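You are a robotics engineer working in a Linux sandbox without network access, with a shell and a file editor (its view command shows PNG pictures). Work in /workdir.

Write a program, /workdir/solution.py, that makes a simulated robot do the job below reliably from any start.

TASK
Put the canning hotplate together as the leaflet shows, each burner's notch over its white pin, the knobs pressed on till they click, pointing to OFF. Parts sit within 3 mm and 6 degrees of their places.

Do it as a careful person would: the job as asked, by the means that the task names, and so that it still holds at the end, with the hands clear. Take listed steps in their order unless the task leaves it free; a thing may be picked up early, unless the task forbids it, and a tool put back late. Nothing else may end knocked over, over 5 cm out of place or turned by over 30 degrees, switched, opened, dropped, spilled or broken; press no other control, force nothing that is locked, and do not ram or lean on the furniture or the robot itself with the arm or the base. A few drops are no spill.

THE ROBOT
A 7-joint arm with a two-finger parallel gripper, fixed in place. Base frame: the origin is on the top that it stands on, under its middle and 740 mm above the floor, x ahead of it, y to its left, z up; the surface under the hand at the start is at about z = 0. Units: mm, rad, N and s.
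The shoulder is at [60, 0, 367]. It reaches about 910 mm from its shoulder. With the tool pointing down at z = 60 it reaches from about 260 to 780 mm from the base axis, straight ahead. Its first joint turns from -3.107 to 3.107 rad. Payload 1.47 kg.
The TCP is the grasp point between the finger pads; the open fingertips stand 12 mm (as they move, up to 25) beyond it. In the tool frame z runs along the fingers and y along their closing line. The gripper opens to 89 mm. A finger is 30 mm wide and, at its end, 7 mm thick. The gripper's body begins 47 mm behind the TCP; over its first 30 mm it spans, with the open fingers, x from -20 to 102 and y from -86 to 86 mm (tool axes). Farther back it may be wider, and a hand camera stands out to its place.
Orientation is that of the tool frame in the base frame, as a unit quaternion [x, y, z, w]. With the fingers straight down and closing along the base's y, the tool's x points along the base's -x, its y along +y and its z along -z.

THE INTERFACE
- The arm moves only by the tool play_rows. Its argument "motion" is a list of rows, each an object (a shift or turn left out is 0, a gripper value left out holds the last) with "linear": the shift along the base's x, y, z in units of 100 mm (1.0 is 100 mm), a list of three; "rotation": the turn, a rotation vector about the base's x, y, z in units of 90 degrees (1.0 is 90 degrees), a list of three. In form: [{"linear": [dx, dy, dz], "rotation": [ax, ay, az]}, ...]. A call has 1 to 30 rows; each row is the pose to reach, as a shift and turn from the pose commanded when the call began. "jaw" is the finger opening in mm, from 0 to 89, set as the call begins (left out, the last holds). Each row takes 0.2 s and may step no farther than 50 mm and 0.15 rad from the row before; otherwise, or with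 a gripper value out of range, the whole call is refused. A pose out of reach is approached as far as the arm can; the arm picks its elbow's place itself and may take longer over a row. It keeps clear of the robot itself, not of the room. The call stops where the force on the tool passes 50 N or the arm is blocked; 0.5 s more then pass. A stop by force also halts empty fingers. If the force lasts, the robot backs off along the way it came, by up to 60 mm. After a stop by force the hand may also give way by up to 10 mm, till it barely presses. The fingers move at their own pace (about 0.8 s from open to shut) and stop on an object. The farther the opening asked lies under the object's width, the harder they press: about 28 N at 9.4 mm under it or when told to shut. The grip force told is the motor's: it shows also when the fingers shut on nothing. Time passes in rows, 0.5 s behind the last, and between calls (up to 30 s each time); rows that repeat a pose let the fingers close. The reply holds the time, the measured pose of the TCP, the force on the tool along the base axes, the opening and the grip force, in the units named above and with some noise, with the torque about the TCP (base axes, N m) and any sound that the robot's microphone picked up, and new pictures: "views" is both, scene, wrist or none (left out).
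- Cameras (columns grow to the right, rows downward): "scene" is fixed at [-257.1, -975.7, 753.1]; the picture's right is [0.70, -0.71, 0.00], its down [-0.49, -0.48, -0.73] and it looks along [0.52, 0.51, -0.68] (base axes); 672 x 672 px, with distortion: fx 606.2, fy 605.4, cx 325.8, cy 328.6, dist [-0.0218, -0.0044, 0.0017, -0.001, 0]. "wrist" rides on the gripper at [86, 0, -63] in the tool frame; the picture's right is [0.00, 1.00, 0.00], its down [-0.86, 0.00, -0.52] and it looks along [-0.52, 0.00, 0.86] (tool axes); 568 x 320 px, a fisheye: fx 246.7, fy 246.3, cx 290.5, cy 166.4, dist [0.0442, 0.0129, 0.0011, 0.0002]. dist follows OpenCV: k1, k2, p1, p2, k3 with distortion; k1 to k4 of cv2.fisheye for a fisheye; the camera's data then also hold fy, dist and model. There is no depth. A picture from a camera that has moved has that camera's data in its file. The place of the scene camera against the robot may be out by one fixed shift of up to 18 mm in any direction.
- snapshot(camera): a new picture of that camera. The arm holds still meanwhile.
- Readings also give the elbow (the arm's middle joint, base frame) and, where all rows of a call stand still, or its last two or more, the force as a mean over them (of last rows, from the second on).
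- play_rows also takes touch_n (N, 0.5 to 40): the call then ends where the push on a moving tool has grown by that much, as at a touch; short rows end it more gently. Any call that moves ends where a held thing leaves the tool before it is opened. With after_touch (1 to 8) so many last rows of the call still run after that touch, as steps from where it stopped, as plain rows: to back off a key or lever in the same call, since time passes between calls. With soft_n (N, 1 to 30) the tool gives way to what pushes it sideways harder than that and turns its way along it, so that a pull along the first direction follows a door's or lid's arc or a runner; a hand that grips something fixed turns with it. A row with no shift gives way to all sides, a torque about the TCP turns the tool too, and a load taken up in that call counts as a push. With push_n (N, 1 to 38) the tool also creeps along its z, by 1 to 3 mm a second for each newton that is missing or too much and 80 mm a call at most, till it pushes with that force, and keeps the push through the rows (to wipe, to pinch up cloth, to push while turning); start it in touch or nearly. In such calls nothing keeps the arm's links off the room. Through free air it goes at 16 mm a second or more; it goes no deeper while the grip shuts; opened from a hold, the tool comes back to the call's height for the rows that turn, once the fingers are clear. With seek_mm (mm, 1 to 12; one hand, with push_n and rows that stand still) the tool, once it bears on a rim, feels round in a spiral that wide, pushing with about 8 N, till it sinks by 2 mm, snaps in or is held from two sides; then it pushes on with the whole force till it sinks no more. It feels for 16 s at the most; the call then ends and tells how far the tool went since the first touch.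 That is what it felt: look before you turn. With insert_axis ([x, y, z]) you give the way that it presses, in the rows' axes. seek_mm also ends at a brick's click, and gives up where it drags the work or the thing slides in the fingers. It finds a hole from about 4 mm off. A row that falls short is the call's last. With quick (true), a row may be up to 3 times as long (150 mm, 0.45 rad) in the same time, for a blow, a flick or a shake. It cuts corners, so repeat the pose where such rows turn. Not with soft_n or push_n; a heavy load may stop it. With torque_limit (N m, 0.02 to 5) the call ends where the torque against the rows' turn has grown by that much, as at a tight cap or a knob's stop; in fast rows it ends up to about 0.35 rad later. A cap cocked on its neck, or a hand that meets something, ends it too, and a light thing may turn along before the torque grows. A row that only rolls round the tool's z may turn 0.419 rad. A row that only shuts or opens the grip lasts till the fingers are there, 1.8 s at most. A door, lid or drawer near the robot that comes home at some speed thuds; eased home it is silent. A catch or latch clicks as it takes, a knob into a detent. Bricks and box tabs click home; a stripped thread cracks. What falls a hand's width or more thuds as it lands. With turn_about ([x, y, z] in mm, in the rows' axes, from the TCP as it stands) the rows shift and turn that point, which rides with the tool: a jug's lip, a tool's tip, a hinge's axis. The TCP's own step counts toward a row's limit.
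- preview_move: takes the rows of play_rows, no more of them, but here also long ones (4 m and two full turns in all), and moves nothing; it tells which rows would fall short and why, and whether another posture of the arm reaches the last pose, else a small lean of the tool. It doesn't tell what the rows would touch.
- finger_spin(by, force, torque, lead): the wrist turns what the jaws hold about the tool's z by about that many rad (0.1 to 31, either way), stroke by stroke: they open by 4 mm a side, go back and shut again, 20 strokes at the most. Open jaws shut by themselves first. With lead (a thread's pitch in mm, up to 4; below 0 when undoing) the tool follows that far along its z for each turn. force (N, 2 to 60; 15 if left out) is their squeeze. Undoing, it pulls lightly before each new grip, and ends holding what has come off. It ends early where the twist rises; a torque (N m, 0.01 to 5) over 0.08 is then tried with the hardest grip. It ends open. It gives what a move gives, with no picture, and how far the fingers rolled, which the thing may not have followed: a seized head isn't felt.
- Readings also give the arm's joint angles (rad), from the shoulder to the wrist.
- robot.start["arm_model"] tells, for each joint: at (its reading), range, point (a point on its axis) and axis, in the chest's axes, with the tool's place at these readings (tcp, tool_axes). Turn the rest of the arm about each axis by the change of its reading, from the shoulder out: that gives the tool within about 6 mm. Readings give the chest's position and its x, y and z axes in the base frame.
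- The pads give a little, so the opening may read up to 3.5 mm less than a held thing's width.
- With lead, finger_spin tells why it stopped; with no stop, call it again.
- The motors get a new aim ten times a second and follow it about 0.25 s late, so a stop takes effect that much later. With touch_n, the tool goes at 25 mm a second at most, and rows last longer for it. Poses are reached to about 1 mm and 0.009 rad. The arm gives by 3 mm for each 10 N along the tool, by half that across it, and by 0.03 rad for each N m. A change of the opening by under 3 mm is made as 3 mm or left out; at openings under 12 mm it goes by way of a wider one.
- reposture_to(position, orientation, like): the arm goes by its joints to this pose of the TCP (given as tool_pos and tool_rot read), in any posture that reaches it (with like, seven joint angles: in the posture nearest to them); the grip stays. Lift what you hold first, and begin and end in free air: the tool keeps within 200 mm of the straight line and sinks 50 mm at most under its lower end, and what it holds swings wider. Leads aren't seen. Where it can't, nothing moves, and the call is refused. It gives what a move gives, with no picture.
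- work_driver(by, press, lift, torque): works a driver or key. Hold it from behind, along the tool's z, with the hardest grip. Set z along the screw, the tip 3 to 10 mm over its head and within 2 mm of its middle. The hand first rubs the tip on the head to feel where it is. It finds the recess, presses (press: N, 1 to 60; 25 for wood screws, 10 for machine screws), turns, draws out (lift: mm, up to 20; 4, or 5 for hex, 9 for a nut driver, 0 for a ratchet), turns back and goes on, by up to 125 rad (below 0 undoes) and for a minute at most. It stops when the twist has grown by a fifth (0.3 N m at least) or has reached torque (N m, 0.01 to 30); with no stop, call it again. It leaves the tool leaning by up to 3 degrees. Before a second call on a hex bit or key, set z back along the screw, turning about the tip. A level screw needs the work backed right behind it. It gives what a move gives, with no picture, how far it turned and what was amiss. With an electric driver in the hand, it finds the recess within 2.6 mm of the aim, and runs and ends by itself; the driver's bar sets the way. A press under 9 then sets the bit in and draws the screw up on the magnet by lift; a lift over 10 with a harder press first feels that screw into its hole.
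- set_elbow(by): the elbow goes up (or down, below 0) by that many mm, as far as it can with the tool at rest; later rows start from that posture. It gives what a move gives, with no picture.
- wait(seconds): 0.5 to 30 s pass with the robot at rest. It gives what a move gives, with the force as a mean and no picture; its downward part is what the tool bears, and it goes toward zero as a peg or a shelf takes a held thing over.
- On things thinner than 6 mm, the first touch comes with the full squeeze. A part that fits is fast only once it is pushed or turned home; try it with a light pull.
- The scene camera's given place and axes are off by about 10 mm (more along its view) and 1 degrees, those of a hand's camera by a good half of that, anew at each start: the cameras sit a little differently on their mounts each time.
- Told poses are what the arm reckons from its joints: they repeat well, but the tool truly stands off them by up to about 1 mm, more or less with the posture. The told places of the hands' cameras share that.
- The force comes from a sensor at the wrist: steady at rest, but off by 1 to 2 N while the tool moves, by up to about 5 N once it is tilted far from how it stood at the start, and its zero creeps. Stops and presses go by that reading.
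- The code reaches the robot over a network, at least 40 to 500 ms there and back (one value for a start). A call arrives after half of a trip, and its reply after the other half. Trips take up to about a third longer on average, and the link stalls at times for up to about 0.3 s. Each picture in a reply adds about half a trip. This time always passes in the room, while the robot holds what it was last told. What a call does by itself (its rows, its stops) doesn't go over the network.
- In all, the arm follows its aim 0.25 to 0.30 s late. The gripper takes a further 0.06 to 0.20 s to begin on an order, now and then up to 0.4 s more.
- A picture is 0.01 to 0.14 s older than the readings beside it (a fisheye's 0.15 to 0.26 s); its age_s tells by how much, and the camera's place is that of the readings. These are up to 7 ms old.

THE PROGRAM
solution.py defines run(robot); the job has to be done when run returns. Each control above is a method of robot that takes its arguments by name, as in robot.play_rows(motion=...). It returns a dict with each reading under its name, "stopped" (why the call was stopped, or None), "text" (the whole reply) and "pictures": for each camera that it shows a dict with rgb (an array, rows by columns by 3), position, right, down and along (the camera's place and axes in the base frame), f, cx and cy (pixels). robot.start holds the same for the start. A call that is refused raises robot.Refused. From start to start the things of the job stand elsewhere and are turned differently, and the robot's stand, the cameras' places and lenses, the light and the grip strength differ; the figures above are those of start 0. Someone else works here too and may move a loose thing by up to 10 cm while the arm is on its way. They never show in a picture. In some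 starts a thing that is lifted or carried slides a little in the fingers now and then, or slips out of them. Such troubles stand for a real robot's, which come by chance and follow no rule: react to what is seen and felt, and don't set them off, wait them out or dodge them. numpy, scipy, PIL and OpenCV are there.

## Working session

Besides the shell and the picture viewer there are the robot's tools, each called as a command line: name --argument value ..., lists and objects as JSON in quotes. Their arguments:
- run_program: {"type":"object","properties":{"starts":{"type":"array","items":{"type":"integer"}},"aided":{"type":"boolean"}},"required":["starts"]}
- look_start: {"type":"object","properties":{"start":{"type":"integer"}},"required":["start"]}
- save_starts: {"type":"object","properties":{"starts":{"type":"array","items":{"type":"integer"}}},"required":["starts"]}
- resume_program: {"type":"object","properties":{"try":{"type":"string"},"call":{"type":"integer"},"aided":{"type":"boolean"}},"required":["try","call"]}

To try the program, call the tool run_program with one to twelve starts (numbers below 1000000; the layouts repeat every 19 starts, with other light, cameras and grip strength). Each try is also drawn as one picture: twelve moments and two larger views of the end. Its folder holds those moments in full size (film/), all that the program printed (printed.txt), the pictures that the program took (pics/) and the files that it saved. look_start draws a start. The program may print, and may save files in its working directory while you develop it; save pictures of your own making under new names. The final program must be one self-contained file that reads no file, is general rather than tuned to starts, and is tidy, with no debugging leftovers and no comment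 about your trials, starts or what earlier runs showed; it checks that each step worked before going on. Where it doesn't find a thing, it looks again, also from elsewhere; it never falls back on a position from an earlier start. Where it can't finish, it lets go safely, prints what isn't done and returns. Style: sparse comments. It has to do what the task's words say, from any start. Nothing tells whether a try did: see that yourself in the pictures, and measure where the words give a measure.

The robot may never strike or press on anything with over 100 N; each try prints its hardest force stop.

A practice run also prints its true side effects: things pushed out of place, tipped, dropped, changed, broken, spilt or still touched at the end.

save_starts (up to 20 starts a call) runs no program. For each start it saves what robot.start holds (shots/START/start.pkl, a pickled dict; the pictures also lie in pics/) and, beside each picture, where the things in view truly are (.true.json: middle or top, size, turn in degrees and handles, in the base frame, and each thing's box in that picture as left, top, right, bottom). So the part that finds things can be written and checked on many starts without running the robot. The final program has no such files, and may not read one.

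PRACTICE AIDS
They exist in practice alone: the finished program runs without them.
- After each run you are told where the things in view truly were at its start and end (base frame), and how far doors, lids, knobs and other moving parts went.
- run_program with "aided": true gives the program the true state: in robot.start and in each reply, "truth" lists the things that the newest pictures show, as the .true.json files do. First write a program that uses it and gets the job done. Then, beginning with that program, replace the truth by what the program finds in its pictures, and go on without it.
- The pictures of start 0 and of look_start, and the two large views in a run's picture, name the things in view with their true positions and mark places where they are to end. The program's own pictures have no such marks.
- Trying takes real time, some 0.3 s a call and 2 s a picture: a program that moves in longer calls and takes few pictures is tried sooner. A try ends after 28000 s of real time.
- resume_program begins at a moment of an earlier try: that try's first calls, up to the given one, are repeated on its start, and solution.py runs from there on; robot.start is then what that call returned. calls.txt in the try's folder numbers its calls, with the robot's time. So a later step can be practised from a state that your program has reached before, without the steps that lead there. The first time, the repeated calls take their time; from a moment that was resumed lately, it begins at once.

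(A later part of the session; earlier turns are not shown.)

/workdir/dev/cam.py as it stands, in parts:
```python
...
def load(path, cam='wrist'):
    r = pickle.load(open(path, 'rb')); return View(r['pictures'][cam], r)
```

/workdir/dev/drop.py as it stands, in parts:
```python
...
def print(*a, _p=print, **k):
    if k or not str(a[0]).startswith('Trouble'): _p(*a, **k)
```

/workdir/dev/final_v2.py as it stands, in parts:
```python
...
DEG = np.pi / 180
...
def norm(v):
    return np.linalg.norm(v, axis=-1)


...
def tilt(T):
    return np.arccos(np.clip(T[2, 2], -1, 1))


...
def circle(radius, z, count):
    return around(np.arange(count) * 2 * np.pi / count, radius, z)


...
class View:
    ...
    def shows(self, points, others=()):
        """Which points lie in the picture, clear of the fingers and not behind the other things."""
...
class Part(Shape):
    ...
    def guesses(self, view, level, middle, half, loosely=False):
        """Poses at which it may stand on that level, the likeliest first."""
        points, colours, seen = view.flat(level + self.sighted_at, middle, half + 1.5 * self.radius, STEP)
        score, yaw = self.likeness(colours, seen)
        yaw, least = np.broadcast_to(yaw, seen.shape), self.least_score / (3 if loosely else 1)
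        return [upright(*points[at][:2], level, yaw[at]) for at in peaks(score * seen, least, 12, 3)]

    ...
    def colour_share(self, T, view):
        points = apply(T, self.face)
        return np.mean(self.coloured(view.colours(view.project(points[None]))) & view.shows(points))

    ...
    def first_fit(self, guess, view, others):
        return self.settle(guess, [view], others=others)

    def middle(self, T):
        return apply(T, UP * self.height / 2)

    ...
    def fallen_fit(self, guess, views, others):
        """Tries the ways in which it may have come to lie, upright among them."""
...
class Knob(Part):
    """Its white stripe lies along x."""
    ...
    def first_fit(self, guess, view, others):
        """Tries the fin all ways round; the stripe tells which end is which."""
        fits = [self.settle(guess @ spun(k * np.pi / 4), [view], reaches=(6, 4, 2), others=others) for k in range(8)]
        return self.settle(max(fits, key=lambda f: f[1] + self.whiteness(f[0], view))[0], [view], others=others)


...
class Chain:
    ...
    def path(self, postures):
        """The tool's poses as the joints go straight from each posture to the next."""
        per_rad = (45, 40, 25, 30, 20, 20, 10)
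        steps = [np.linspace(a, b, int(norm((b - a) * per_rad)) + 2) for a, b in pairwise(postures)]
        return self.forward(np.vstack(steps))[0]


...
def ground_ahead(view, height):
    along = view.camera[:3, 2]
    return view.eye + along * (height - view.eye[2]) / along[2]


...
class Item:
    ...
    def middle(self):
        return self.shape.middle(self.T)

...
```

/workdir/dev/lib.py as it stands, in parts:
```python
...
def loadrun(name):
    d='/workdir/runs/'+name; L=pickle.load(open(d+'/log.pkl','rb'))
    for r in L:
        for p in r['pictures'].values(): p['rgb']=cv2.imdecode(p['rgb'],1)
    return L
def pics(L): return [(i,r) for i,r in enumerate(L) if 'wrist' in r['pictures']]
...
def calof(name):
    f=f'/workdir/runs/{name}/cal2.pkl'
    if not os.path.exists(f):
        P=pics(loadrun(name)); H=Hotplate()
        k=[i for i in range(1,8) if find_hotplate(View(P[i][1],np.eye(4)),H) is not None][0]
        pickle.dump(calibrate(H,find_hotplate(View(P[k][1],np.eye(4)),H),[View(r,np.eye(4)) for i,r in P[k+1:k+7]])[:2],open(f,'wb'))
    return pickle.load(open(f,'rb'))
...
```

```bash
cd /workdir; sed -n 1,290p src/60_job.py
```

```text
# ---------------------------------------------------------------- looking round

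LEVELS = (0, 8)  # on the table or on a board
Step = namedtuple("Step", "shape side place")  # the place is given in the hotplate's frame


class Item:
    """One of the parts: its pose where known, the views that tell it, and its step once that is done.

    home: where it was first taken up. upset: it has been handled or lost, so it may have fallen over."""

    def __init__(self, shape):
        self.shape, self.T, self.views, self.last_seen, self.step = shape, None, [], None, None
        self.home, self.upset = None, False

    @property
    def middle(self):
        return self.shape.middle(self.T)

    @property
    def level(self):
        return self.shape.foot(self.T)[2]


class Bench:
    """What is known of the table, and the looking that tells it."""

    def __init__(self, arm, shapes):
        self.arm, self.mount = arm, np.eye(4)
        first = View(arm.reply, self.mount)
        self.camera = inv(first.tool) @ first.told
        self.hotplate, self.plate, self.items = Hotplate(), None, [Item(shape) for shape in shapes]

    def known(self, *but):
        return [item for item in self.items if item not in but and item.T is not None]

    def placed(self):
        return [item for item in self.items if item.step]

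    def obstacles(self, *but):
        if self.plate is None:
            return STAND + [floor(262)]
        things = [thing for item in self.known(*but) for thing in item.shape.bulk(item.T)]
        return STAND + self.hotplate.bulk(self.plate) + things

    def screens(self, *but):
        """The other things, as far as they may hide something."""
        others = [(item.shape.solids, item.T, .97) for item in self.known(*but) if not isinstance(item.shape, Ring)]
        return others + [(self.hotplate.body, self.plate, .97)]

    def travel(self, goal):
        if stopped := self.arm.go(goal, hand_points(round(self.arm.width)), self.obstacles()):
            raise Trouble(f"the arm did not get there ({stopped})")

    def view(self, **options):
        self.arm.hold(views="wrist", **options)
        return View(self.arm.reply, self.mount)

    def look(self, target, span, roll=None, lean=15 * DEG, unlike=()):
        """A picture of the target from about that far off, near that roll and lean, and unlike those views."""
        chain = self.arm.chain
        roll = chain.roll(self.arm.tool) if roll is None else roll
        stands = np.array(list(product(np.arange(-135, 136, 15) * DEG, np.array([-26, -12, 0, 12, 24, 34]) * DEG,
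                                       (1, 1.3, 1.7, 2.2))))
        tools = np.array([pose(target) @ hand(chain.azimuth(target) + r, l)
                          @ pose(-apply(self.camera, np.array([0, -.1, 1]) * span * s)) for r, l, s in stands])
        cost = .5 * np.abs(stands[:, 0] - roll) + 5 * (stands[:, 1] - lean) ** 2 + 2.5 * np.log(stands[:, 2])
        cost += chain.strain(tools) + np.maximum(25 - clearance(tools, hand_points(89), self.obstacles()), 0) / 2
        for view in unlike:
            apart = norm(unit((tools @ self.camera)[:, :3, 3] - target) - unit(view.eye - target))
            cost += 2.5 * np.exp(-(apart / .45) ** 2)
        for _ in range(3):
            best = tools[np.argmin(cost)]
            if cost.min() < 7:
                with suppress(Trouble):
                    self.travel(best)
                    return self.view(jaw=89)
            cost += 4 * (norm(tools[:, :3, 3] - best[:3, 3]) < 50)
        raise Trouble("there is no place to look from")

    def find_plate(self):
        """Finds the hotplate, and learns from it how the camera sits on its mount."""
        if self.plate is not None:
            with suppress(PlateMoved):
                self.plate_in(self.look(self.plate[:3, 3], 300, 0, 24 * DEG))
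                return
        chain, self.plate, self.mount = self.arm.chain, None, np.eye(4)
        self.arm.glide(raised(self.arm.tool, max(0, 335 - self.arm.tool[2, 3])), 40)
        here = chain.azimuth(self.arm.tool[:3, 3])
        azimuths = sorted(np.arange(-90, 91, 45) * DEG, key=lambda a: abs(a - here * .7))
        stands = ((260, 0, 24), (200, 105, 24), (260, 90, -26), (260, 0, -26), (200, -75, 24), (260, -120, -26))
        for radius, azimuth in product((440, 600), azimuths):
            with suppress(Trouble):
                view = self.look(chain.base + around(azimuth, radius, 60), 400, 0, 24 * DEG)
                self.plate = find_hotplate(view, self.hotplate)
                if self.plate is None:
                    continue
                self.plate[2, 3] = Hotplate.HEIGHT
                views = [self.look(self.plate[:3, 3], span, roll * DEG, lean * DEG) for span, roll, lean in stands]
                self.plate, mount, match = calibrate(self.hotplate, self.plate, views)
                say('plate', self.plate[:3, 3], (rotvec(self.plate) / DEG).round(2).tolist(), mount[:3, 3], match)  # DEV
                if match > .7:
                    self.mount = mount
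                    for item in self.placed():
                        item.T = self.plate @ item.step.place
                    return
            self.plate = None
        raise Trouble("the hotplate was not found")

    def plate_in(self, view, others=()):
        """The hotplate's pose as this picture has it."""
        plate, match = fit(self.hotplate, self.plate, [view], (1, 1, .7, .1, .1, .2), (4, 3, 2),
                           self.screens() + list(others))
        say('   plate', f'{match:.2f}', offset(self.plate, plate)[:3])  # DEV
        if match < .4 or distance(plate, self.plate) > 3.5:
            raise PlateMoved("the hotplate is not where it was")
        return plate

    def may_lie(self, T):
        """On the table it cannot be in the hotplate or on the leaflet; higher up it is on the hotplate."""
        x, y, z = apply(inv(self.plate), T[:3, 3])
        if z > -30:
            return -160 < x < 100 and abs(y) < 195
        return not (-140 < x < 80 and abs(y) < 175) and not (x > 150 and abs(y) < 235)

    def refit(self, item, view, T):
        """The view shows the part near T. Its earlier views count too, unless it has moved since."""
        shape, others, views = item.shape, self.screens(item), item.views[-2:] + [view]
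        item.views = [view]
        if item.T is not None and distance(item.T, T) < 25:
            joint = shape.settle(T, views, (5, 5, 5, 6, 6, 6), others=others)[0]
            if shape.agreement(joint, view, others) > shape.agreement(T, view, others) - .12:
                T, item.views = joint, views
        item.T, item.last_seen = T, T[:3, 3]

    def note(self, view, middle, half, wanted, levels=LEVELS):
        """Looks for the wanted parts in a picture, and returns those that it shows."""
        shown = []
        for shape in dict.fromkeys(item.shape for item in wanted):
            kin = [item for item in wanted if item.shape is shape]
            fallen = any(item.upset for item in kin)
            guesses = [T for z in levels for T in shape.guesses(view, z, middle, half, fallen) if self.may_lie(T)]
            guesses += [item.T for item in kin if item.T is not None]
            family = [item for item in self.items if type(item.shape) is type(shape)]
            others = self.screens(*family)
            fits = [shape.fallen_fit(T, [view], others) if fallen else shape.first_fit(T, view, others)
                    for T in guesses]
            for T, match in sorted(fits, key=match_of, reverse=True):
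                if not kin or match < shape.least_match or shape.colour_share(T, view) < .5:
                    continue
                item = min(kin, key=lambda item: 160 if item.T is None else distance(item.T, T))
                alike = [other for other in self.known(item) if other in family
                         and (other.shape is shape or other.step or fallen or match < .85)]
                if all(norm((other.middle - shape.middle(T))[:2]) > 25 for other in alike):
                    self.refit(item, view, T)
                    kin.remove(item)
                    shown.append(item)
                    say('   sight', shape.name, item.T[:3, 3], f'tilt {tilt(item.T) / DEG:.0f} m {match:.2f} n {len(item.views)}', truth_of(self, item, item.T))  # DEV
        return shown

    def search(self, enough):
        """Looks over the table for the parts that are missing, from one place after another, till it has enough."""
        missing = [item for item in self.items if item.T is None]
        spots = [item.last_seen for item in missing if item.last_seen is not None]
        levels = LEVELS + (Hotplate.HEIGHT, Hotplate.HEIGHT + 12) * bool(spots)
        spots += list(apply(self.plate, [(x, y, -45) for x, y in (
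            (-30, -340), (-30, 340), (-40, 0), (-230, -250), (-230, 250), (60, -480), (60, 480), (-300, 0))]))
        for (roll, span), spot in product(((-45, 380), (70, 280)), spots):
            if enough():
                return
            with suppress(Trouble):
                view = self.look(spot, span, roll * DEG, 24 * DEG)
                self.note(view, spot, 300, [item for item in missing if item.T is None], levels)

    def examine(self, item):
        """Takes a close look at the part, wherever it has got to."""
        for attempt, roll in enumerate((None, 70 * DEG, -70 * DEG, 0)):
            self.search(lambda: item.T is not None)
            if item.T is None:
                break
            aim = item.middle
            view = self.look(aim, (125 + 1.3 * item.shape.radius) * (1 + attempt / 4), roll)
            if not self.note(view, aim, 150, [item], LEVELS if item.level < 35 else (item.level,)):
                item.T, item.upset = None, True
            elif norm(item.middle - aim) < 30:
                return
        raise Trouble(f"the {item.shape.name} was not found")

    def study(self, item):
        """Looks at a part from several sides, to tell which way up it lies."""
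        views = item.views[-1:]
        for _ in range(2):
            views.append(self.look(item.middle, 125 + 1.3 * item.shape.radius, lean=5 * DEG, unlike=views))
        item.T, match = item.shape.fallen_fit(item.T, views, self.screens(item))
        item.views = views
        say('study', item.shape.name, item.T[:3, 3], f'tilt {tilt(item.T) / DEG:.0f} m {match:.2f}', truth_of(self, item, item.T))  # DEV
        if match < .5:
            item.T = None
            raise Trouble(f"it is not clear how the {item.shape.name} lies")


# ---------------------------------------------------------------- the job

STANDOFF = 40  # the hand comes and goes along its fingers, from this far off
HOVER = 22


class Fitter(Bench):
    """Takes parts up and puts them in their places."""
    load = width = None  # the part in the hand, and its width between the pads
    held = taken_at = None  # the tool in that part's frame, and where it took the part

    def effort(self, tools, width, obstacles, least_room=.8):
        """For each pose of the tool: how hard it is for the arm and how cramped; infinite where it can't be done."""
        backs = tools @ pose(-UP * STANDOFF)
        strain = np.maximum(self.arm.chain.strain(tools), self.arm.chain.strain(backs))
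        for T in self.arm.balked:
            strain += 2 * (norm((tools - T)[:, :3, 3]) < 90) * (norm(rotvec(inv(T) @ tools)) < 14 * DEG)
        fine, points = np.isfinite(strain), hand_points(round(width), round(width) + 14)
        room = np.zeros(len(tools))
        room[fine] = np.minimum(*[clearance(frames[fine], points, obstacles, 10.) for frames in (tools, backs)])
        return strain + np.where(room > least_room, ((10 - room) / 6) ** 2 + 4 * (room < 2), np.inf)

    def plan(self, item, seat):
        """The easiest grip that serves both where the part lies and at its seat, and how it is then seated."""
        shape, chain = item.shape, self.arm.chain
        turns = np.array([spun(2 * np.pi * k / shape.symmetry) for k in range(shape.symmetry)])

        def costs(T, grips):
            tools = (T @ turns @ np.array(grips)[:, None]).reshape(-1, 4, 4)
            cost = self.effort(tools, shape.width, self.obstacles(item))
            return cost.reshape(len(grips), -1), np.array([chain.roll(T) for T in tools]).reshape(len(grips), -1)

        taking, roll_from = costs(item.T, [grip.entry for grip in shape.grips])
        putting, roll_to = costs(seat, [grip.held for grip in shape.grips])
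        total = taking[:, :, None] + putting[:, None] + .15 * np.abs(roll_from[:, :, None] - roll_to[:, None])
        total += np.array([grip.cost for grip in shape.grips])[:, None, None]
        g, k, n = np.unravel_index(np.argmin(total), total.shape)
        say('plan', shape.name, f'cost {total[g, k, n]:.1f} = {shape.grips[g].cost:.1f} + {taking[g, k]:.1f} + {putting[g, n]:.1f}', 'rolls', round(roll_from[g, k] / DEG), round(roll_to[g, n] / DEG), 'lean', round(180 - tilt(shape.grips[g].entry) / DEG))  # DEV
        return (turns[k], shape.grips[g], seat @ turns[n]) if np.isfinite(total[g, k, n]) else None

    def plan_righting(self, item):
        """Where the tool takes a fallen part, and where it lets go: leaning so that the part comes down upright."""
        shape, width, obstacles = item.shape, 2 * item.shape.radius, self.obstacles(item)
        tools, taking = shape.rim_grips(item.T)
        if not len(tools):
            raise Trouble(f"there is no way to grip the {shape.name}")

        def costs(tools):  # at a wide lean the wrist comes down low
            wrists = self.arm.chain.wrists(tools)
            spare = np.min([gaps_to(obstacle, wrists) for obstacle in obstacles], 0)
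            return np.where(spare > 65, self.effort(tools, width, obstacles), np.inf)

        taking += costs(tools) / 2
        leans = np.arange(-24, 89, 8) * DEG
        hands = np.array([hand(0, lean) for lean in leans])
        parts = hands @ (inv(tools) @ item.T)[:, None]
        part_low = (parts[..., 2, :3] @ shape.points.T).min(-1) + parts[..., 2, 3]
        low = np.minimum(part_low, (hands[:, 2, :3] @ hand_points(width).T).min(-1) - 2)
        tips, drops = np.degrees(np.arccos(np.clip(parts[..., 2, 2], -1, 1))), part_low - low
        on_edge = 12 + np.abs(tips - 86) / 4 + drops / 2  # a disc can be stood on its edge, and then be taken anew
        total = taking[:, None] + leans ** 2 + np.where(tips < 74, (tips / 25) ** 2 + drops / 10, on_edge)
        spots = [other.home for other in self.items if other.home is not None] + [shape.foot(item.T)]
        frames = np.array([pose(at, UP * yaw) for at in spots for yaw in np.arange(0, 360, 15) * DEG])
        crowding = sum(clearance(frames, circle(radius, 12, 24), obstacles) < 3 for radius in (20, 40, 60, 80))
        for k in np.argsort(total.min(0))[:4]:
            g = np.argmin(total[:, k])
            releases = frames @ raised(hands[k], -low[g, k])
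            putting = costs(releases) + 2 * crowding
            putting += np.abs(norm(frames[:, :3, 3] - item.middle) - 150) / 300
            if np.isfinite(total[g, k] + putting.min()):
                n = np.argmin(putting)
                say('righting', f'lean {np.degrees(np.arccos(-tools[g][2, 2])):.0f} -> {leans[k] / DEG:.0f} tilt {tips[g, k]:.0f} drop {drops[g, k]:.0f} cost {taking[g]:.1f} {total[g, k]:.1f} {putting[n]:.1f}', frames[n][:3, 3])  # DEV
                return tools[g], releases[n], frames[n]
        raise Trouble(f"there is no way to set the {shape.name} upright")

    def holds(self):
        return abs(self.arm.width - self.width + .5) < 3 and self.arm.reply["grasp_force"] > 8

    def come_up(self, goal, width):
        self.width = width
        self.arm.hold(jaw=width + 14)
        self.travel(goal @ pose(-UP * STANDOFF))

    def grasp(self, item, goal, held):
        arm, near, item.upset = self.arm, goal @ pose(-UP * (STANDOFF - 8)), True
        touched = arm.play(line(arm.tool, near, 5) + line(near, goal, 5) + [goal], touch_n=6)
        for opening in () if touched else (self.width - 1, 0):
```

```bash
cd /workdir; sed -n 290,560p src/60_job.py
```

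```text
        for opening in () if touched else (self.width - 1, 0):
            arm.hold(jaw=opening)
        say('shut', arm.width, arm.reply['grasp_force'], touched, offset(goal, arm.tool) * [1, 1, 1, 57, 57, 57], arm.reply['ft_force'])  # DEV
        if touched or not self.holds():
            arm.balked.append(goal)
            self.let_go()
            raise Trouble(f"the {item.shape.name} was not gripped")
        self.load, self.held, self.taken_at, item.T = item, held, goal, None
        self.check_hold(arm.glide(raised(arm.tool, 8 + item.shape.sag), 6))

    def take(self, item, seat):
        """Takes the part up and returns its seat, turned to suit the grip. One that lies badly is only righted."""
        shape = item.shape
        plan = self.plan(item, seat) if tilt(item.T) < shape.steepest else None
        if plan is None:
            if item.upset and shape.rim_at:
                self.set_upright(item)
            item.upset = True
            raise Trouble(f"the {shape.name} lay so that it could not be fitted")
        turn, grip, seat = plan
        self.come_up(item.T @ turn @ grip.entry, shape.width)
        view, before = self.view(), item.T
        T, match = shape.settle(item.T, [view], (3, 3, 2, 2, 2, 3), others=self.screens(item))
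        if match > .5:
            self.refit(item, view, T)
        say('take', shape.name, item.T[:3, 3], f'tilt {tilt(item.T) / DEG:.1f} m {match:.2f} n {len(item.views)} moved', offset(before, item.T) * [1, 1, 1, 57, 57, 57], truth_of(self, item, item.T))  # DEV
        if match <= .5 or angle(before, item.T) > 20 * DEG:
            raise Trouble(f"the {shape.name} has moved")
        if item.home is None:
            item.home = item.T[:3, 3]
        self.grasp(item, item.T @ turn @ grip.entry, grip.held)
        return seat

    def set_upright(self, item):
        goal, release, spot = self.plan_righting(item)
        self.come_up(goal, 2 * item.shape.radius)
        self.grasp(item, goal, inv(item.T) @ goal)
        self.carry(raised(release, 25))
        self.arm.glide(release, 3, touch_n=4)
        say('release', offset(release, self.arm.tool), self.arm.reply['ft_force'], truth_of(self, item, self.arm.tool @ inv(self.held)))  # DEV
        item.T, item.views, item.last_seen = spot, [], spot[:3, 3]
        self.let_go()

    def let_go(self):
        self.load = None
        self.arm.hold(jaw=float(min(89, max(self.arm.width, self.width) + 12)))
        self.arm.glide(self.arm.tool @ pose(-UP * STANDOFF), 12)

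    def check_hold(self, stopped=None):
        item = self.load
        item.last_seen = (self.arm.tool @ inv(self.held))[:3, 3] * (1, 1, 0) + UP * 30
        if not self.holds():
            raise Trouble(f"the {item.shape.name} slipped out of the fingers")
        if stopped:
            raise Trouble(f"the {item.shape.name} could not be carried ({stopped})")

    def carry(self, tool):
        """Takes the load to that pose of the tool, with room under it in case it sags."""
        arm, shape = self.arm, self.load.shape
        points = apply(inv(self.held), np.vstack([shape.points, shape.points - UP * shape.sag]))
        points = np.vstack([hand_points(round(self.width)), points])
        self.check_hold(arm.go(tool, points, self.obstacles()))

    def in_hand(self, view):
        """The load's pose. It is taken to have slid only where that fits the picture clearly better."""
        shape, T = self.load.shape, view.tool @ inv(self.held)
        pads = view.tool @ pose(UP * (fingertip(shape.width) - 6))
        still, match = shape.settle(T, [view], (1, .5, 1, 1, 1, 1), anchor=pads, reaches=(3, 2, 2))
        if match > .85:
            return still, match
        slides = [pads @ pose(UP * slip, (0, swing * DEG, 0)) @ inv(pads) @ T
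                  for slip, swing in product((0, 6), (0, -9, 9, -18, 18, -28, 28, -40, 40))]
        slid, best = max((shape.settle(T, [view], (4, 1, 4, 3, 5, 3), anchor=pads, reaches=(12, 8, 5, 3, 2, 2))
                          for T in slides), key=lambda fit: fit[1] - angle(fit[0], T) / 5)
        say('   wide', f'{match:.2f} {best:.2f}', offset(T, slid) * [1, 1, 1, 57, 57, 57])  # DEV
        return (slid, best) if best > max(match + .1, .74) else (still, match)

    def line_up(self, seat):
        """Brings the load right over its seat, seeing both in one picture. Returns the seat as seen."""
        arm, shape, local = self.arm, self.load.shape, inv(self.plate) @ seat
        for _ in range(5):
            view = self.view()
            self.check_hold()
            T, match = self.in_hand(view)
            say('hand', f'm {match:.2f}', offset(inv(self.held), inv(view.tool) @ T) * [1, 1, 1, 57, 57, 57], arm.reply['ft_force'], truth_of(self, self.load, T))  # DEV
            self.held, seat = inv(T) @ view.tool, self.plate_in(view, [(shape.solids, T, 9.)]) @ local
            if match < .33 or np.isinf(self.effort(np.array([seat @ self.held]), self.width, self.obstacles(), -1)[0]):
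                raise Trouble(f"the {shape.name} cannot be seated the way it is held")
            hover = raised(seat, shape.drop + HOVER)
            error = offset(hover, T)
            if norm(error[:2]) < 3 and -5 < error[2] < 14 and norm(error[3:]) < 4 * DEG:
                return seat
            self.check_hold(arm.glide(hover @ self.held, 10))
        raise Trouble(f"the {shape.name} could not be lined up")

    def gap(self, seat):
        return (self.arm.tool @ inv(self.held) - seat)[2, 3]

    def touch_down(self, seat):
        """Lets the load down, slowly for the last part, till it touches."""
        arm, height = self.arm, self.load.shape.drop + 4
        above, below = raised(seat, height) @ self.held, raised(seat, -4) @ self.held
        rows = line(arm.tool, above, 6) + [above]
        arm.play(rows + line(above, below, max(1, (height + 4) / (29 - len(rows)))), touch_n=2.5)
        say('down', f'gap {self.gap(seat):.1f}', offset(seat, arm.tool @ inv(self.held)) * [1, 1, 1, 57, 57, 57], (arm.reply['stopped'] or '')[:60], arm.reply['ft_force'], arm.reply['wrist_torque'])  # DEV
        self.check_hold()

    def press(self, target, idle):
        """Brings the downward push to the target in steps, or up to a click. It gives way sideways, down a chamfer."""
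        arm, clicks = self.arm, self.arm.clicks
        for _ in range(14 + target // 3):
            *sideways, push = arm.reply["ft_force"] - idle
            if arm.clicks > clicks or (abs(target - push) < 1 + target / 24 and norm(sideways) < 1 + target / 10):
                break
            arm.play([pose((*np.multiply(sideways, .18), max(-2.2, (push - target) / 4))) @ arm.tool] * 2)
            say('   press', arm.reply['ft_force'] - idle, arm.tool[:3, 3], arm.reply['stopped'])  # DEV

    def lower(self, seat):
        """Lets the load down onto its seat, and tells whether it went home."""
        arm, shape, clicks, idle = self.arm, self.load.shape, self.arm.clicks, np.array(self.arm.reply["ft_force"])
        self.touch_down(seat)
        if self.gap(seat) > shape.drop + 3:
            return False
        if isinstance(shape, Knob):
            arm.hold(10, push_n=37, seek_mm=3, insert_axis=[0, 0, -1])
            say('press', f'gap {self.gap(seat):.1f}', extra(arm.reply))  # DEV
            if arm.clicks == clicks and self.gap(seat) < 3:
                self.press(48, idle)
                self.press(0, idle)
            return arm.clicks > clicks
        if self.gap(seat) >= 2.5:
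            self.press(6, idle)
            say('eased', f'gap {self.gap(seat):.1f}')  # DEV
        if self.gap(seat) >= 2.5 and not isinstance(shape, Head):
            arm.hold(5, push_n=8, seek_mm=3, insert_axis=[0, 0, -1])
            say('seek', f'gap {self.gap(seat):.1f}', extra(arm.reply))  # DEV
        return self.gap(seat) < 2.5

    def put_back(self):
        """Sets the load down where it was taken or, failing that, right under the hand."""
        arm, item, shape = self.arm, self.load, self.load.shape
        with suppress(Trouble):
            self.check_hold(arm.glide(raised(arm.tool, 15), 8))
            self.carry(raised(self.taken_at, 12 + shape.sag))
        for _ in range(4):
            if not self.holds() or arm.glide(raised(arm.tool, -70), 3, touch_n=8):
                break
        item.last_seen = (arm.tool @ inv(self.held))[:3, 3]

    def sits(self, item, seat, view):
        """Whether the part is on its seat, by this view and, if need be, by others."""
        shape, views = item.shape, [view]
        for roll in (70 * DEG, -70 * DEG, None):
            seat_seen = self.plate_in(views[-1]) @ inv(self.plate) @ seat
            T, match = shape.settle(seat_seen, views[-2:], (2, 2, 1.5, 2, 2, 3), others=self.screens(item))
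            error = offset(seat_seen, T)
            say('sits', shape.name, f'm {match:.2f}', error * [1, 1, 1, 57, 57, 57], truth_of(self, item, T))  # DEV
            if match > .55 and norm(error[:3]) < 2.7 and norm(error[3:]) < 5.5 * DEG:
                return True
            if roll is not None:
                views.append(self.look(seat[:3, 3], 140 + 1.3 * shape.radius, roll, 0))
        return False

    def install(self, step):
        shape, seat = step.shape, self.plate @ step.place
        loose = [item for item in self.items if item.shape is shape and not item.step]
        item = min(loose, key=lambda item: np.inf if item.last_seen is None else norm(item.last_seen - seat[:3, 3]))
        self.examine(item)
        if item.upset:
            self.study(item)
        in_place = distance(item.T, seat) < 4 and tilt(item.T) < 10 * DEG and not isinstance(shape, Knob)
        if in_place and self.sits(item, seat, item.views[-1]):
            item.step = step
            return
        seat = self.take(item, seat)
        self.carry(raised(seat, shape.drop + HOVER + shape.sag) @ self.held)
        for _ in range(3):
            seat = self.line_up(seat)
            if self.lower(seat):
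                break
            self.check_hold(self.arm.glide(raised(seat, shape.drop + HOVER) @ self.held, 6))
        else:
            raise Trouble(f"the {shape.name} would not go home")
        item.T, item.views, item.last_seen = seat, [], seat[:3, 3]
        self.let_go()
        if not self.sits(item, seat, self.view()):
            raise Trouble(f"the {shape.name} does not sit right")
        item.step = step

    def review(self):
        """Looks again at the topmost part of each stack; one that is off its seat counts as loose again."""
        for item in reversed(self.placed()):
            seat = self.plate @ item.step.place
            stack = [other for other in self.placed() if norm((other.step.place - item.step.place)[:2, 3]) < 1]
            covered = any(other.upset and not other.step and norm((other.last_seen - seat[:3, 3])[:2]) < 75
                          for other in self.items)
            if item is not stack[-1] or covered:
                continue
            if not self.sits(item, seat, self.look(seat[:3, 3], 140 + 1.3 * item.shape.radius)):
                say('REVIEW FAILED', item.shape.name)  # DEV
                item.step = None

    def free_hand(self):
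        if self.load is not None:
            if self.holds():
                self.put_back()
            self.let_go()

    def left_of(self, steps):
        return [step for step in steps if not any(item.step is step for item in self.items)]

    def assemble(self, steps):
        """Works through the steps. After a mishap with a part, and at the end, it goes over what is in place."""
        lost, unsure, failures = True, False, 0
        for _ in range(60):
            try:
                self.free_hand()
                if lost:
                    self.find_plate()
                    lost = False
                    self.search(lambda: len(self.known()) == len(steps))
                if unsure:
                    self.review()
                    unsure = False
                if not self.left_of(steps):
                    return
                self.install(self.left_of(steps)[0])
                unsure, failures = not self.left_of(steps), 0
            except Trouble as trouble:
                print(f"Trouble: {trouble}")
                say('TROUBLE', trouble)  # DEV
                lost |= isinstance(trouble, PlateMoved)
                unsure |= self.load is not None
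                failures += 1
                if failures == 8:
                    return


def leaflet_steps():
    ring, support, knob, seats = Ring(), Support(), Knob(), Hotplate.seats
    layers = [((ring, ring), seats, 0, 0),
              ((Head("large", 28), Head("small", 22)), seats, 2, np.pi),
              ((Cap("large", 29), Cap("small", 23)), seats, 18, 0),
              ((support, support), seats, 0, 0),
              ((knob, knob), Hotplate.stems, 2, 0)]
    return [Step(shape, side, upright(x, y, height, yaw)) for shapes, places, height, yaw in layers
            for shape, side, (x, y, _) in zip(shapes, ("left", "right"), places)]


def run(robot):
    steps = leaflet_steps()
    fitter = Fitter(Arm(robot), [step.shape for step in steps])
    fitter.assemble(steps)
    fitter.free_hand()
    with suppress(Trouble):
        if fitter.plate is not None:
            fitter.look(fitter.plate[:3, 3], 300, 0, 24 * DEG)
    for step in fitter.left_of(steps):
        print(f"Not done: the {step.shape.name} on the {step.side}")
```

```bash
cd /workdir; for f in k1 k2 k3 g18 chk; do echo "=== $f"; cat dev/$f.py; done; cat dev/lib.py | head -120
```

```text
=== k1
from lib import *
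knob=Knob(); C=[]
for n in sorted(os.listdir('/workdir/runs')):
    if not ('020'<=n[:3]<='037') or not os.path.exists(f'/workdir/runs/{n}/log.pkl'): continue
    try:
        L=loadrun(n)
        if 'truth' not in L[0]: continue
        plate,mount=calof(n)
    except Exception as e: continue
    for i,r in pics(L)[7:]:
        v=View(r,mount)
        for t in r.get('truth',[]):
            c=np.array(t['centre'])
            if 'knob' in t['name'] and c[2]<30 and norm(v.eye-c)<250 and norm((v.project(c)-(290,160))/(150,100))<1 and v.shows(c[None]+circle(20,0,8)).all() and r['grasp_force']<5:
                C.append((f'{n} {i}',{k:r[k] for k in('pictures','tool_pos','tool_rot','width')},mount,c,(t['yaw']+90)%360,t['tilt']))
for run,c,sets in (('039_start109',(116,-585,18),(((254,256,272,274,277),218),((295,297,299,303),172))),('039_start103',(114,-568,18),(((226,229,235,239,242,244,248,253,255,257,294,308,310,313),149),))):
    R=plain(run); plate,mount,m=plaincal(R)
    for K,yaw in sets: C+=[(f'{run} {i}',R[i],mount,np.array(c),yaw,22) for i in K]
pickle.dump(C,open('knobs.pkl','wb'))
import collections; print(len(C),sorted(collections.Counter(int(c[5]//10*10) for c in C).items()))
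=== k2
from lib import *
import multiprocessing as mp, time
C=pickle.load(open('knobs.pkl','rb')); flat=[c for c in C if c[5]<10][::4]; lean=[c for c in C if 10<=c[5]<45]
if len(sys.argv)>1: exec(open(sys.argv[1]).read())
knob=Knob()
def job(c):
    n,r,mount,cen,yaw,tl=c; v=View(r,mount); t0=time.process_time()
    F=[knob.first_fit(T,v,[]) for z in (0,8) for T in knob.guesses(v,z,cen,60)[:1]]
    if not F: return n,None,0,0,0,0,0,0
    T,m=max(F,key=match_of)
    return n,T,m,abs(wrap(heading(T)/DEG-yaw,360)),abs(tilt(T)/DEG-tl),norm((knob.middle(T)-cen)[:2]),knob.colour_share(T,v),time.process_time()-t0
ims=[]
with mp.Pool(2) as p:
    for name,S in (('flat',flat),('lean',lean)):
        R=p.map(job,S); good=[r[1] is not None and r[3]<12 and r[4]<10 for r in R]
        print(name,len(S),'good',sum(good),'none',sum(r[1] is None for r in R),'bad accepted',sum((not g) and r[2]>=.7 for g,r in zip(good,R)),'good rejected',sum(g and r[2]<.7 for g,r in zip(good,R)),'colour',sum(g and r[6]<.5 for g,r in zip(good,R)),'t %.2f'%np.mean([r[7] for r in R]),'good m',np.percentile([r[2] for g,r in zip(good,R) if g],[0,5,20,50]),'bad m',sorted(round(float(r[2]),2) for g,r in zip(good,R) if not g)[-8:])
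        for g,r,c in zip(good,R,S):
            if not g and r[1] is not None and len(ims)<18: ims.append(overlay(View(c[1],c[2]),knob,r[1],220,label=f'{r[0][:3]}{r[0][9:]} {r[2]:.2f} {r[3]:.0f} {r[4]:.0f}'))
if ims: grid(ims,6)
=== k3
from lib import *
import re, multiprocessing as mp
class Old(Knob):
    tone=staticmethod(redness)
K=dict(old=Old(),new=Knob())
def job(n):
    L=loadrun(n); plate,mount=calof(n); S=open(f'/workdir/runs/{n}/say.txt').read(); out=[]
    for i,r in pics(L)[7:]:
        v=View(r,mount)
        for t in r.get('truth',[]):
            c=np.array(t['centre'])
            if 'knob' in t['name'] and c[2]>65 and t['tilt']<3 and norm(v.eye-c)<200 and norm((v.project(c)-(290,160))/(150,130))<1:
                kind='hand' if r['grasp_force']>8 else 'seat'
                if kind=='hand' and norm(c-r['tool_pos'])>40: continue
                T0=upright(*c[:2],c[2]-13,(t['yaw']+90)*DEG); row=[kind]
                for k in K.values():
                    T,m=k.settle(T0,[v],(1,.5,1,1,1,1) if kind=='hand' else (2,2,1.5,2,2,3),reaches=(3,2,2) if kind=='hand' else (8,5,3,2,2))
                    e=offset(T0,T); row+=[m,norm(e[:3]),norm(e[3:])/DEG]
                out.append(row)
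    return out
names=[n for n in sorted(os.listdir('/workdir/runs')) if n[:3] in('032','034','037')]
with mp.Pool(2) as p: R=sum(p.map(job,names),[])
for kind in ('hand','seat'):
    A=np.array([r[1:] for r in R if r[0]==kind]); print(kind,len(A)); print(np.percentile(A,[0,10,50,90,100],axis=0))
=== g18
from lib import *
R=plain('039_start103'); plate,mount,m=plaincal(R); print(plate[:3,3],m, list(R)[-48:])
knob=Knob(); V=lambda i:View(R[i],mount); ims=[]
def show(tag_,T,m,v): print(tag_,knob.middle(T),'tilt',round(tilt(T)/DEG),'yaw',round(heading(T)/DEG),'m',round(m,2),'col',round(knob.colour_share(T,v),2))
for i,levels in ((246,(0,8,58,70)),(248,(0,8)),(250,(0,8,58,70)),(253,(0,8))):
    v=V(i); F=[knob.fallen_fit(T,[v],[]) for z in levels for T in knob.guesses(v,z,np.array([114,-568,0]),150,True)]
    for T,m in F: show(i,T,m,v)
    T,m=max(F,key=match_of); ims.append(overlay(v,knob,T,300,label=f'{i} {m:.2f}'))
views=[V(253),V(255),V(257)]
T2,m=knob.fallen_fit(T,views,[]); show('study',T2,m,v); ims+=[overlay(v,knob,T2,300,label=f'{m:.2f}') for v in views]
T3,m=knob.fallen_fit(upright(114,-568,4),views,[]); show('study true',T3,m,v); ims+=[overlay(v,knob,T3,300,label=f'{m:.2f}') for v in views]
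grid(ims,5)
=== chk
import numpy as np
# hotplate (x,y,yaw); per side: ring, head(+yaw), cap, support(+yaw), knob(+yaw), as reported at the end
D={92:((270,-330,-90),[(290,-245),(290,-244,-89),(289,-245),(290,-244,90),(179,-244,-90)],[(290,-416),(291,-416,-90),(291,-416),(290,-416,-90),(179,-416,-90)]),
93:((270,-330,-90),[(290,-243),(290,-244,-89),(290,-245),(290,-244,-90),(179,-244,-91)],[(290,-416),(290,-416,-90),(291,-416),(290,-417,-90),(179,-416,-90)]),
94:((288,-337,-92),[(310,-252),(310,-251,-89),(310,-252),(310,-251,-92),(199,-249,-92)],[(305,-424),None,(305,-423),(305,-423,-1),(194,-420,-92)]),
95:((270,-330,-90),[(290,-244),(290,-244,-90),(290,-244),(290,-244,-90),(179,-244,-91)],[(291,-416),(290,-416,-90),(291,-416),(290,-416,-180),(179,-416,-90)]),
96:((270,-330,-90),[(290,-245),(290,-245,-91),(289,-245),(290,-244,-90),(179,-244,-91)],[(290,-417),(290,-416,-89),(290,-416),(290,-417,-90),(179,-416,-89)]),
97:((286,-335,-92),[(309,-248),(308,-249,-92),(308,-250),(309,-250,179),(197,-246,-93)],[(303,-421),(304,-421,-91),(303,-421),(303,-422,-92),(193,-418,-92)]),
98:((283,-337,-88),[(301,-251),(301,-251,-89),(301,-250),(301,-251,2),(190,-254,-90)],[(307,-423),(306,-423,-86),(305,-422),(306,-423,-178),(195,-426,-88)]),
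99:((320,120,-90),[(341,206),(340,206,-90),(341,206),(340,206,-180),(229,206,-90)],[(341,35),(341,34,-90),(341,34),(340,34,90),(229,34,-90)]),
100:((270,-330,-90),[(290,-244),(290,-245,-89),(291,-245),(290,-244,180),(179,-244,-90)],[(290,-417),(290,-416,-88),(290,-416),(290,-417,-90),(179,-416,-90)]),
101:((284,-341,-89),[(303,-255),(303,-255,-89),(302,-255),(303,-255,-89),(191,-256,-90)],[(305,-427),(305,-426,-89),(305,-426),(305,-427,-89),(194,-428,-89)])}
for n,((x,y,a),*sides) in D.items():
    e=[];t=[]
    for s,parts in zip((86,-86),sides):
        for k,p in enumerate(parts):
            if p is None: continue
            w=complex(x,y)+complex(20 if k<4 else -91,s)*np.exp(1j*np.radians(a+90)); e.append(abs(complex(*p[:2])-w))
            if len(p)>2: per=90 if k==3 else 360; t.append(abs((p[2]-a+per/2)%per-per/2))
    print(n,'worst mm %.1f'%max(e),'worst deg',max(t))
import glob, pickle, sys, numpy as np, cv2
def source(upto='99'):
    return ''.join(open(f).read() for f in sorted(glob.glob('/workdir/src/*.py')) if f.split('/')[-1][:2] <= upto)
exec(compile(source(), 'all', 'exec'))
np.set_printoptions(precision=2, suppress=True, linewidth=200)
M17 = pose([1.53,3.4,-.52], np.radians([.59,-.37,-.07]))
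def rd(path): return pickle.load(open('/workdir/runs/'+path+'.pkl','rb'))
def overlay(view, shape, T, size=480, half=None, reach=2, others=(), gamma=.8, label=''):
    f = find_edges(view, shape, T, reach, others)
    allp = view.project(apply(T, shape.edges(apply(inv(T), view.eye))[0]))
    allp = allp[view.framed(allp,0)] if view.framed(allp,0).any() else np.array([[284,160.]])
    c = (allp.min(0)+allp.max(0))/2; half = half or (allp.max(0)-allp.min(0)).max()/2+12
    k = size/(2*half); A = np.array([[k,0,size/2-k*c[0]],[0,k,size/2-k*c[1]]])
    im = cv2.warpAffine(view.image, A, (size,size), flags=cv2.INTER_CUBIC)
    im = np.ascontiguousarray((255*(np.clip(im,0,255)/255)**gamma).astype(np.uint8)[:,:,::-1])
    if len(f[0]):
        px = view.project(apply(T,f[0])); r = misfit(view,T,f)
        for p,n,e,s in zip(px,f[1],r,f[3]):
            q = (A@np.r_[p,1]*16).astype(int)
            cv2.circle(im,tuple(map(int,q)),20,(0,255,0) if abs(e)<1.2 and s>.3 else (0,0,255),-1,cv2.LINE_AA,4)
    cv2.putText(im,label,(4,16),0,.5,(255,0,255),2)
    return im
def grid(ims,cols,out='/workdir/dev/a.png'):
    ims=list(ims)
    while len(ims)%cols: ims.append(np.zeros_like(ims[0]))
    cv2.imwrite(out,np.vstack([np.hstack(ims[i:i+cols]) for i in range(0,len(ims),cols)]))
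def loadlog(run):
    d=sorted(glob.glob(f'/workdir/runs/{int(run):03d}_*'))[0]; L=pickle.load(open(d+'/log.pkl','rb'))
    for r in L:
        for p in r['pictures'].values(): p['rgb']=cv2.imdecode(p['rgb'],1)
    return d,L
def loadrun(name):
    d='/workdir/runs/'+name; L=pickle.load(open(d+'/log.pkl','rb'))
    for r in L:
        for p in r['pictures'].values(): p['rgb']=cv2.imdecode(p['rgb'],1)
    return L
def pics(L): return [(i,r) for i,r in enumerate(L) if 'wrist' in r['pictures']]
def tag(im,s):
    im=np.ascontiguousarray(im[:,:,::-1].astype(np.uint8)); cv2.putText(im,s,(40,16),0,.5,(255,0,255),2); return im
import os
SH={'drip ring':Ring(),'large burner head':Head('large',28),'small burner head':Head('small',22),'large burner cap':Cap('large',29),'small burner cap':Cap('small',23),'pan support':Support(),'canning hotplate knob':Knob()}
def survey_sets():
    H=Hotplate()
    for n in sorted(os.listdir('/workdir/runs')):
        if n[:3] not in ('009','010') or n in ('010_start8','010_start22'): continue
        L=loadrun(n); P=pics(L); plate,mount=pickle.load(open(f'/workdir/runs/{n}/cal.pkl','rb'))
        yield n,plate,[View(r,mount) for i,r in P[-(2 if n[:3]=='009' else 4):]],[t for t in L[0]['truth'] if t['name'] in SH]
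def calof(name):
    f=f'/workdir/runs/{name}/cal2.pkl'
    if not os.path.exists(f):
        P=pics(loadrun(name)); H=Hotplate()
        k=[i for i in range(1,8) if find_hotplate(View(P[i][1],np.eye(4)),H) is not None][0]
        pickle.dump(calibrate(H,find_hotplate(View(P[k][1],np.eye(4)),H),[View(r,np.eye(4)) for i,r in P[k+1:k+7]])[:2],open(f,'wb'))
    return pickle.load(open(f,'rb'))
def true_T(r,shape,near):
    t=min([t for t in r['truth'] if shape.name in t['name']],key=lambda t:norm(np.array(t['centre'])-near))
    return upright(*t['centre'][:2],t['centre'][2]-shape.height/2,(t['yaw']+(-90 if 'head' in t['name'] else 90))*DEG),t

def say(*a): pass
import json
def plain(run):
    """wrist pictures of a run without a log: {number: reply}"""
    out={}
    for f in sorted(glob.glob(f'/workdir/runs/{run}/pics/*wrist.png')):
        j=json.load(open(f[:-3]+'json')); j['rgb']=cv2.imread(f)[:,:,::-1].copy()
        cam=pose(j['position'],rotvec(np.array([j['right'],j['down'],j['along']]).T))
        if not out: TC=inv(pose([93.5,-415.7,343.1],(0,np.pi,0)))@cam; TC=pose([86,0,-63],rotvec(np.array([[0,1,0],[-.857,0,-.515],[-.515,0,.857]]).T))
        T=cam@inv(TC); out[int(f.split('/')[-1][:3])]=dict(pictures=dict(wrist=j),tool_pos=T[:3,3],tool_rot=Rotation.from_matrix(T[:3,:3]).as_quat(),width=89)
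    return out
def plaincal(R):
    P=list(R.values()); H=Hotplate()
    k=[i for i in range(1,8) if find_hotplate(View(P[i],np.eye(4)),H) is not None][0]
    return calibrate(H,find_hotplate(View(P[k],np.eye(4)),H),[View(r,np.eye(4)) for r in P[k+1:k+7]])
```

```bash
cd /workdir/dev; cat > k4.py <<'EOF'
from lib import *
import multiprocessing as mp, time
C=pickle.load(open('knobs.pkl','rb')); fallen=[c for c in C if c[5]>=80][::2]
ns={}; exec(compile(open('/workdir/dev/final_v2.py').read(),'v2','exec'),ns)
K=dict(old=(ns['Knob'](),ns['View']),new=(Knob(),View))
def job(c):
    n,r,mount,cen,yaw,tl=c; out=[n,tl]
    for knob,V in K.values():
        v=V(r,mount); t0=time.process_time()
        F=[knob.fallen_fit(T,[v],[]) for z in (0,8) for T in knob.guesses(v,z,cen,60,True)[:1]]
        if not F: out+=[0,99,99,0,0]; continue
        T,m=max(F,key=match_of)
        out+=[m,abs(tilt(T)/DEG-tl),norm((knob.middle(T)-cen)[:2]),knob.colour_share(T,v),time.process_time()-t0]
    return out
with mp.Pool(2) as p: R=p.map(job,fallen)
for r in R: print(r[0],np.array(r[1:]))
A=np.array([r[2:] for r in R])
for k,name in ((0,'old'),(5,'new')):
    B=A[:,k:k+5]; print(name,len(B),'accepted',((B[:,0]>=.7)&(B[:,3]>=.5)).sum(),'right',((B[:,1]<15)&(B[:,2]<8)).sum(),'acc+right',((B[:,0]>=.7)&(B[:,3]>=.5)&(B[:,1]<15)&(B[:,2]<8)).sum())
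EOF
time python3 k4.py 2>&1 | tail -50; python3 g18.py
```

```text
026_start39 153 [118.     0.96   1.59   0.61   1.     0.71   0.96   1.13   0.7    1.     1.23]
026_start39 157 [118.     0.93   1.49   1.57   1.     0.7    0.96   1.48   1.2    1.     1.37]
026_start39 179 [107.     0.82   1.21   1.04   1.     0.77   0.88   1.97   0.99   1.     1.37]
026_start42 187 [93.    0.96  0.22  0.37  1.    0.72  0.96  0.15  0.25  1.    1.25]
026_start42 191 [93.    0.79  0.02  0.19  1.    0.66  0.76  0.05  0.17  1.    1.38]
026_start50 173 [118.     1.     0.89   0.84   1.     0.7    1.     0.88   0.83   1.     1.22]
026_start50 195 [118.     0.97   5.72   1.35   1.     0.73   0.98  13.4    4.84   1.     1.37]
026_start51 151 [118.     0.99   0.08   0.66   1.     0.76   0.99   0.07   0.66   1.     1.41]
026_start51 155 [118.     1.     0.17   0.37   1.     0.77   1.     0.11   0.37   1.     1.28]
033_start67 477 [118.     0.92   8.65   2.09   1.     0.74   0.92   8.49   2.07   1.     1.41]
033_start67 510 [118.     1.     1.03   0.82   1.     0.73   1.     1.01   0.82   1.     1.3 ]
033_start67 514 [118.     0.89   2.78   1.15   1.     0.78   0.89   2.93   1.16   1.     1.36]
033_start67 547 [118.     1.     0.24   1.34   1.     0.71   1.     0.25   1.31   1.     1.31]
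033_start67 580 [118.     1.     0.98   0.83   1.     0.69   1.     1.     0.83   1.     1.27]
033_start67 584 [118.     0.87   2.11   0.9    1.     0.73   0.87   2.74   1.17   1.     1.37]
033_start67 618 [118.     1.     0.22   1.44   1.     0.7    1.     0.24   1.45   1.     1.29]
033_start68 648 [118.     1.     0.13   0.39   1.     0.75   1.     0.06   0.39   1.     1.32]
033_start68 662 [118.     1.     0.77   0.49   1.     0.68   1.     0.77   0.49   1.     1.26]
033_start69 1133 [118.     0.97   0.58   0.27   1.     0.63   0.96   0.73   0.87   1.     1.21]
033_start69 1149 [118.     0.93   1.33   1.14   1.     0.66   0.93   2.05   1.84   1.     1.32]
033_start72 522 [118.     0.91   8.28   0.84   1.     0.82   0.93   6.64   1.33   1.     1.31]
033_start72 537 [118.     0.75   2.24   0.31   0.79   0.71   0.73   3.02   0.27   1.     1.31]
033_start72 565 [118.     0.84   4.87   0.14   1.     0.72   0.91   3.28   1.19   1.     1.28]
033_start72 570 [118.     0.61   4.45   0.52   0.62   0.7    0.61   4.46   0.52   0.62   1.25]
034_start74 438 [118.     0.99   2.74   0.63   1.     0.66   0.99   3.27   0.77   1.     1.23]
034_start74 442 [118.     0.92   1.5    0.5    1.     0.78   0.93   1.46   0.46   1.     1.35]
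034_start75 338 [105.     0.88  22.85   1.16   1.     0.71   0.85   3.28   2.86   1.     1.31]
034_start75 342 [105.     0.65   1.61   9.03   0.75   0.73   0.68  59.62   2.79   0.79   1.3 ]
034_start75 346 [105.     0.76   0.98   6.06   1.     0.68   0.81  10.5    3.78   1.     1.25]
034_start75 350 [105.     0.81   1.25   1.53   1.     0.69   0.84   4.32   0.96   1.     1.27]
034_start75 354 [105.     0.65  10.6    6.52   1.     0.72   0.65  20.25  11.95   1.     1.36]
034_start75 358 [105.     0.87  61.47   7.66   1.     0.83   0.81   0.3    7.33   1.     1.45]
034_start75 362 [105.     0.86   0.03   1.46   1.     0.71   0.85   5.36   0.44   1.     1.28]
034_start75 366 [105.     0.65  19.66   2.81   0.79   0.74   0.67  19.6    2.84   0.79   1.33]
034_start77 364 [124.     0.99   0.05   1.37   1.     0.81   0.99   0.34   1.41   1.     1.45]
034_start77 377 [126.     0.93   1.26   0.95   1.     0.73   0.93   0.67   0.88   1.     1.39]
034_start77 381 [126.     0.7    6.72   3.8    1.     0.75   0.71   6.89   2.21   1.     1.44]
034_start77 457 [118.     0.98   0.57   0.75   1.     0.71   0.98   0.53   0.73   1.     1.25]
034_start79 419 [118.     1.     0.49   0.24   1.     0.73   1.     0.52   0.24   1.     1.35]
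034_start79 423 [118.     0.97   1.17   0.42   0.96   0.82   0.99   0.8    0.34   1.     1.48]
old 40 accepted 36 right 36 acc+right 34
new 40 accepted 36 right 37 acc+right 36
[ 303.7  -340.16   58.22] 1.0 [207, 216, 222, 226, 229, 235, 237, 239, 242, 244, 246, 248, 250, 253, 255, 257, 259, 261, 263, 266, 268, 270, 272, 274, 276, 279, 281, 283, 285, 287, 289, 292, 294, 297, 299, 301, 303, 306, 308, 310, 313, 321, 326, 329, 331, 335, 337, 339]
246 [ 112.79 -568.65   15.35] tilt 19 yaw 147 m 0.97 col 0.96
246 [ 112.92 -568.81   22.03] tilt 18 yaw 147 m 0.96 col 0.96
246 [ 113.63 -569.27   62.35] tilt 12 yaw 148 m 0.9 col 0.96
246 [ 114.23 -569.1    74.42] tilt 9 yaw 151 m 0.81 col 0.96
248 [ 115.55 -564.67    0.71] tilt 158 yaw 154 m 0.89 col 0.83
248 [ 112.96 -568.06   18.92] tilt 18 yaw 149 m 0.78 col 0.83
250 [ 113.05 -568.89   13.84] tilt 19 yaw 146 m 0.96 col 0.96
250 [ 113.13 -569.     21.07] tilt 18 yaw 146 m 0.96 col 0.96
250 [ 113.63 -569.58   61.09] tilt 10 yaw 147 m 0.87 col 0.96
250 [ 114.19 -569.64   71.68] tilt 6 yaw 151 m 0.83 col 0.96
253 [ 113.09 -568.35   18.2 ] tilt 18 yaw 148 m 0.95 col 1.0
253 [ 113.1  -568.35   18.25] tilt 18 yaw 148 m 0.95 col 1.0
study [ 113.09 -568.19   18.25] tilt 18 yaw 149 m 0.92 col 1.0
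study true [ 113.1  -568.19   18.25] tilt 18 yaw 149 m 0.92 col 1.0
real	0m43.084s
user	1m23.193s
sys	0m0.352s
```

```bash
cd /workdir/dev; cat > k5.py <<'EOF'
from lib import *
import multiprocessing as mp, time
ns={}; exec(compile(open('/workdir/dev/final_v2.py').read(),'v2','exec'),ns)
K=dict(old=(ns['Knob'](),ns['View']),new=(Knob(),View))
def job(n):
    try:
        L=loadrun(n); plate,mount=calof(n)
    except Exception as e: return []
    if 'truth' not in L[0]: return []
    out=[]
    P=pics(L)
    for i,r in P[7:13]:
        tr=[np.array(t['centre']) for t in r.get('truth',[]) if 'knob' in t['name']]
        alltr=tr+[np.array(t['centre']) for t in L[0]['truth'] if 'knob' in t['name']]
        row=[n,i]
        for knob,V in K.values():
            v=V(r,mount); mid=ground_ahead(v,10)
            if norm(v.eye-mid)<250: row=None; break
            F=[knob.first_fit(T,v,[]) for z in (0,8) for T in knob.guesses(v,z,mid,300)]
            F=[(T,m) for T,m in F if m>=.7 and knob.colour_share(T,v)>=.5]
            vis=[c for c in tr if v.shows(c[None]+circle(20,0,8)).all() and np.abs(c-mid)[:2].max()<300]
            hit=sum(any(norm((knob.middle(T)-c)[:2])<20 for T,m in F) for c in vis)
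            fp=[(knob.middle(T).round(),round(m,2)) for T,m in F if all(norm((knob.middle(T)-c)[:2])>=20 for c in alltr)]
            row+=[len(vis),hit,len(fp)]
            if fp: print(n,i,knob.__class__.__module__,len(row),fp)
        if row: out.append(row)
    return out
names=[n for n in sorted(os.listdir('/workdir/runs')) if '020'<=n[:3]<='034' and os.path.exists(f'/workdir/runs/{n}/log.pkl')]
with mp.Pool(2) as p: R=sum(p.map(job,names),[])
print(len(R), np.array([r[2:] for r in R]).sum(0))
for r in R:
    if r[3]!=r[6]: print(r)
EOF
time python3 k5.py 2>&1 | tail -50
```

```text
032_start61 15 lib 8 [(array([218., 430.,  14.]), np.float64(0.7))]
034_start75 26 builtins 5 [(array([ 592., -296.,   10.]), np.float64(0.77))]
034_start75 26 lib 8 [(array([ 590., -298.,   11.]), np.float64(0.84))]
034_start76 24 builtins 5 [(array([ 589., -307.,   17.]), np.float64(0.78))]
034_start76 24 lib 8 [(array([ 587., -307.,   19.]), np.float64(0.79))]
020_start22 24 builtins 5 [(array([ 596., -343.,   10.]), np.float64(0.84))]
020_start22 24 lib 8 [(array([ 595., -343.,   11.]), np.float64(0.79))]
020_start25 19 builtins 5 [(array([ 789., -274.,   25.]), np.float64(1.0))]
020_start25 19 lib 8 [(array([ 788., -274.,   22.]), np.float64(0.91))]
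026_start50 16 builtins 5 [(array([234.,  98.,   9.]), np.float64(0.82))]
026_start50 16 lib 8 [(array([233.,  92.,  11.]), np.float64(0.81))]
032_start57 28 lib 8 [(array([ 583., -310.,   11.]), np.float64(0.77)), (array([ 577., -311.,   19.]), np.float64(0.71))]
233 [209 193   5 209 195   8]
['023_start45', 19, 1, 0, 0, 1, 1, 0]
['027_start39', 25, 1, 1, 0, 1, 0, 0]
['032_start57', 21, 1, 0, 0, 1, 1, 0]
['033_start70', 15, 1, 1, 0, 1, 0, 0]
['033_start72', 20, 1, 0, 0, 1, 1, 0]
['034_start76', 19, 1, 0, 0, 1, 1, 0]
real	3m14.639s
user	6m15.249s
sys	0m5.861s
```

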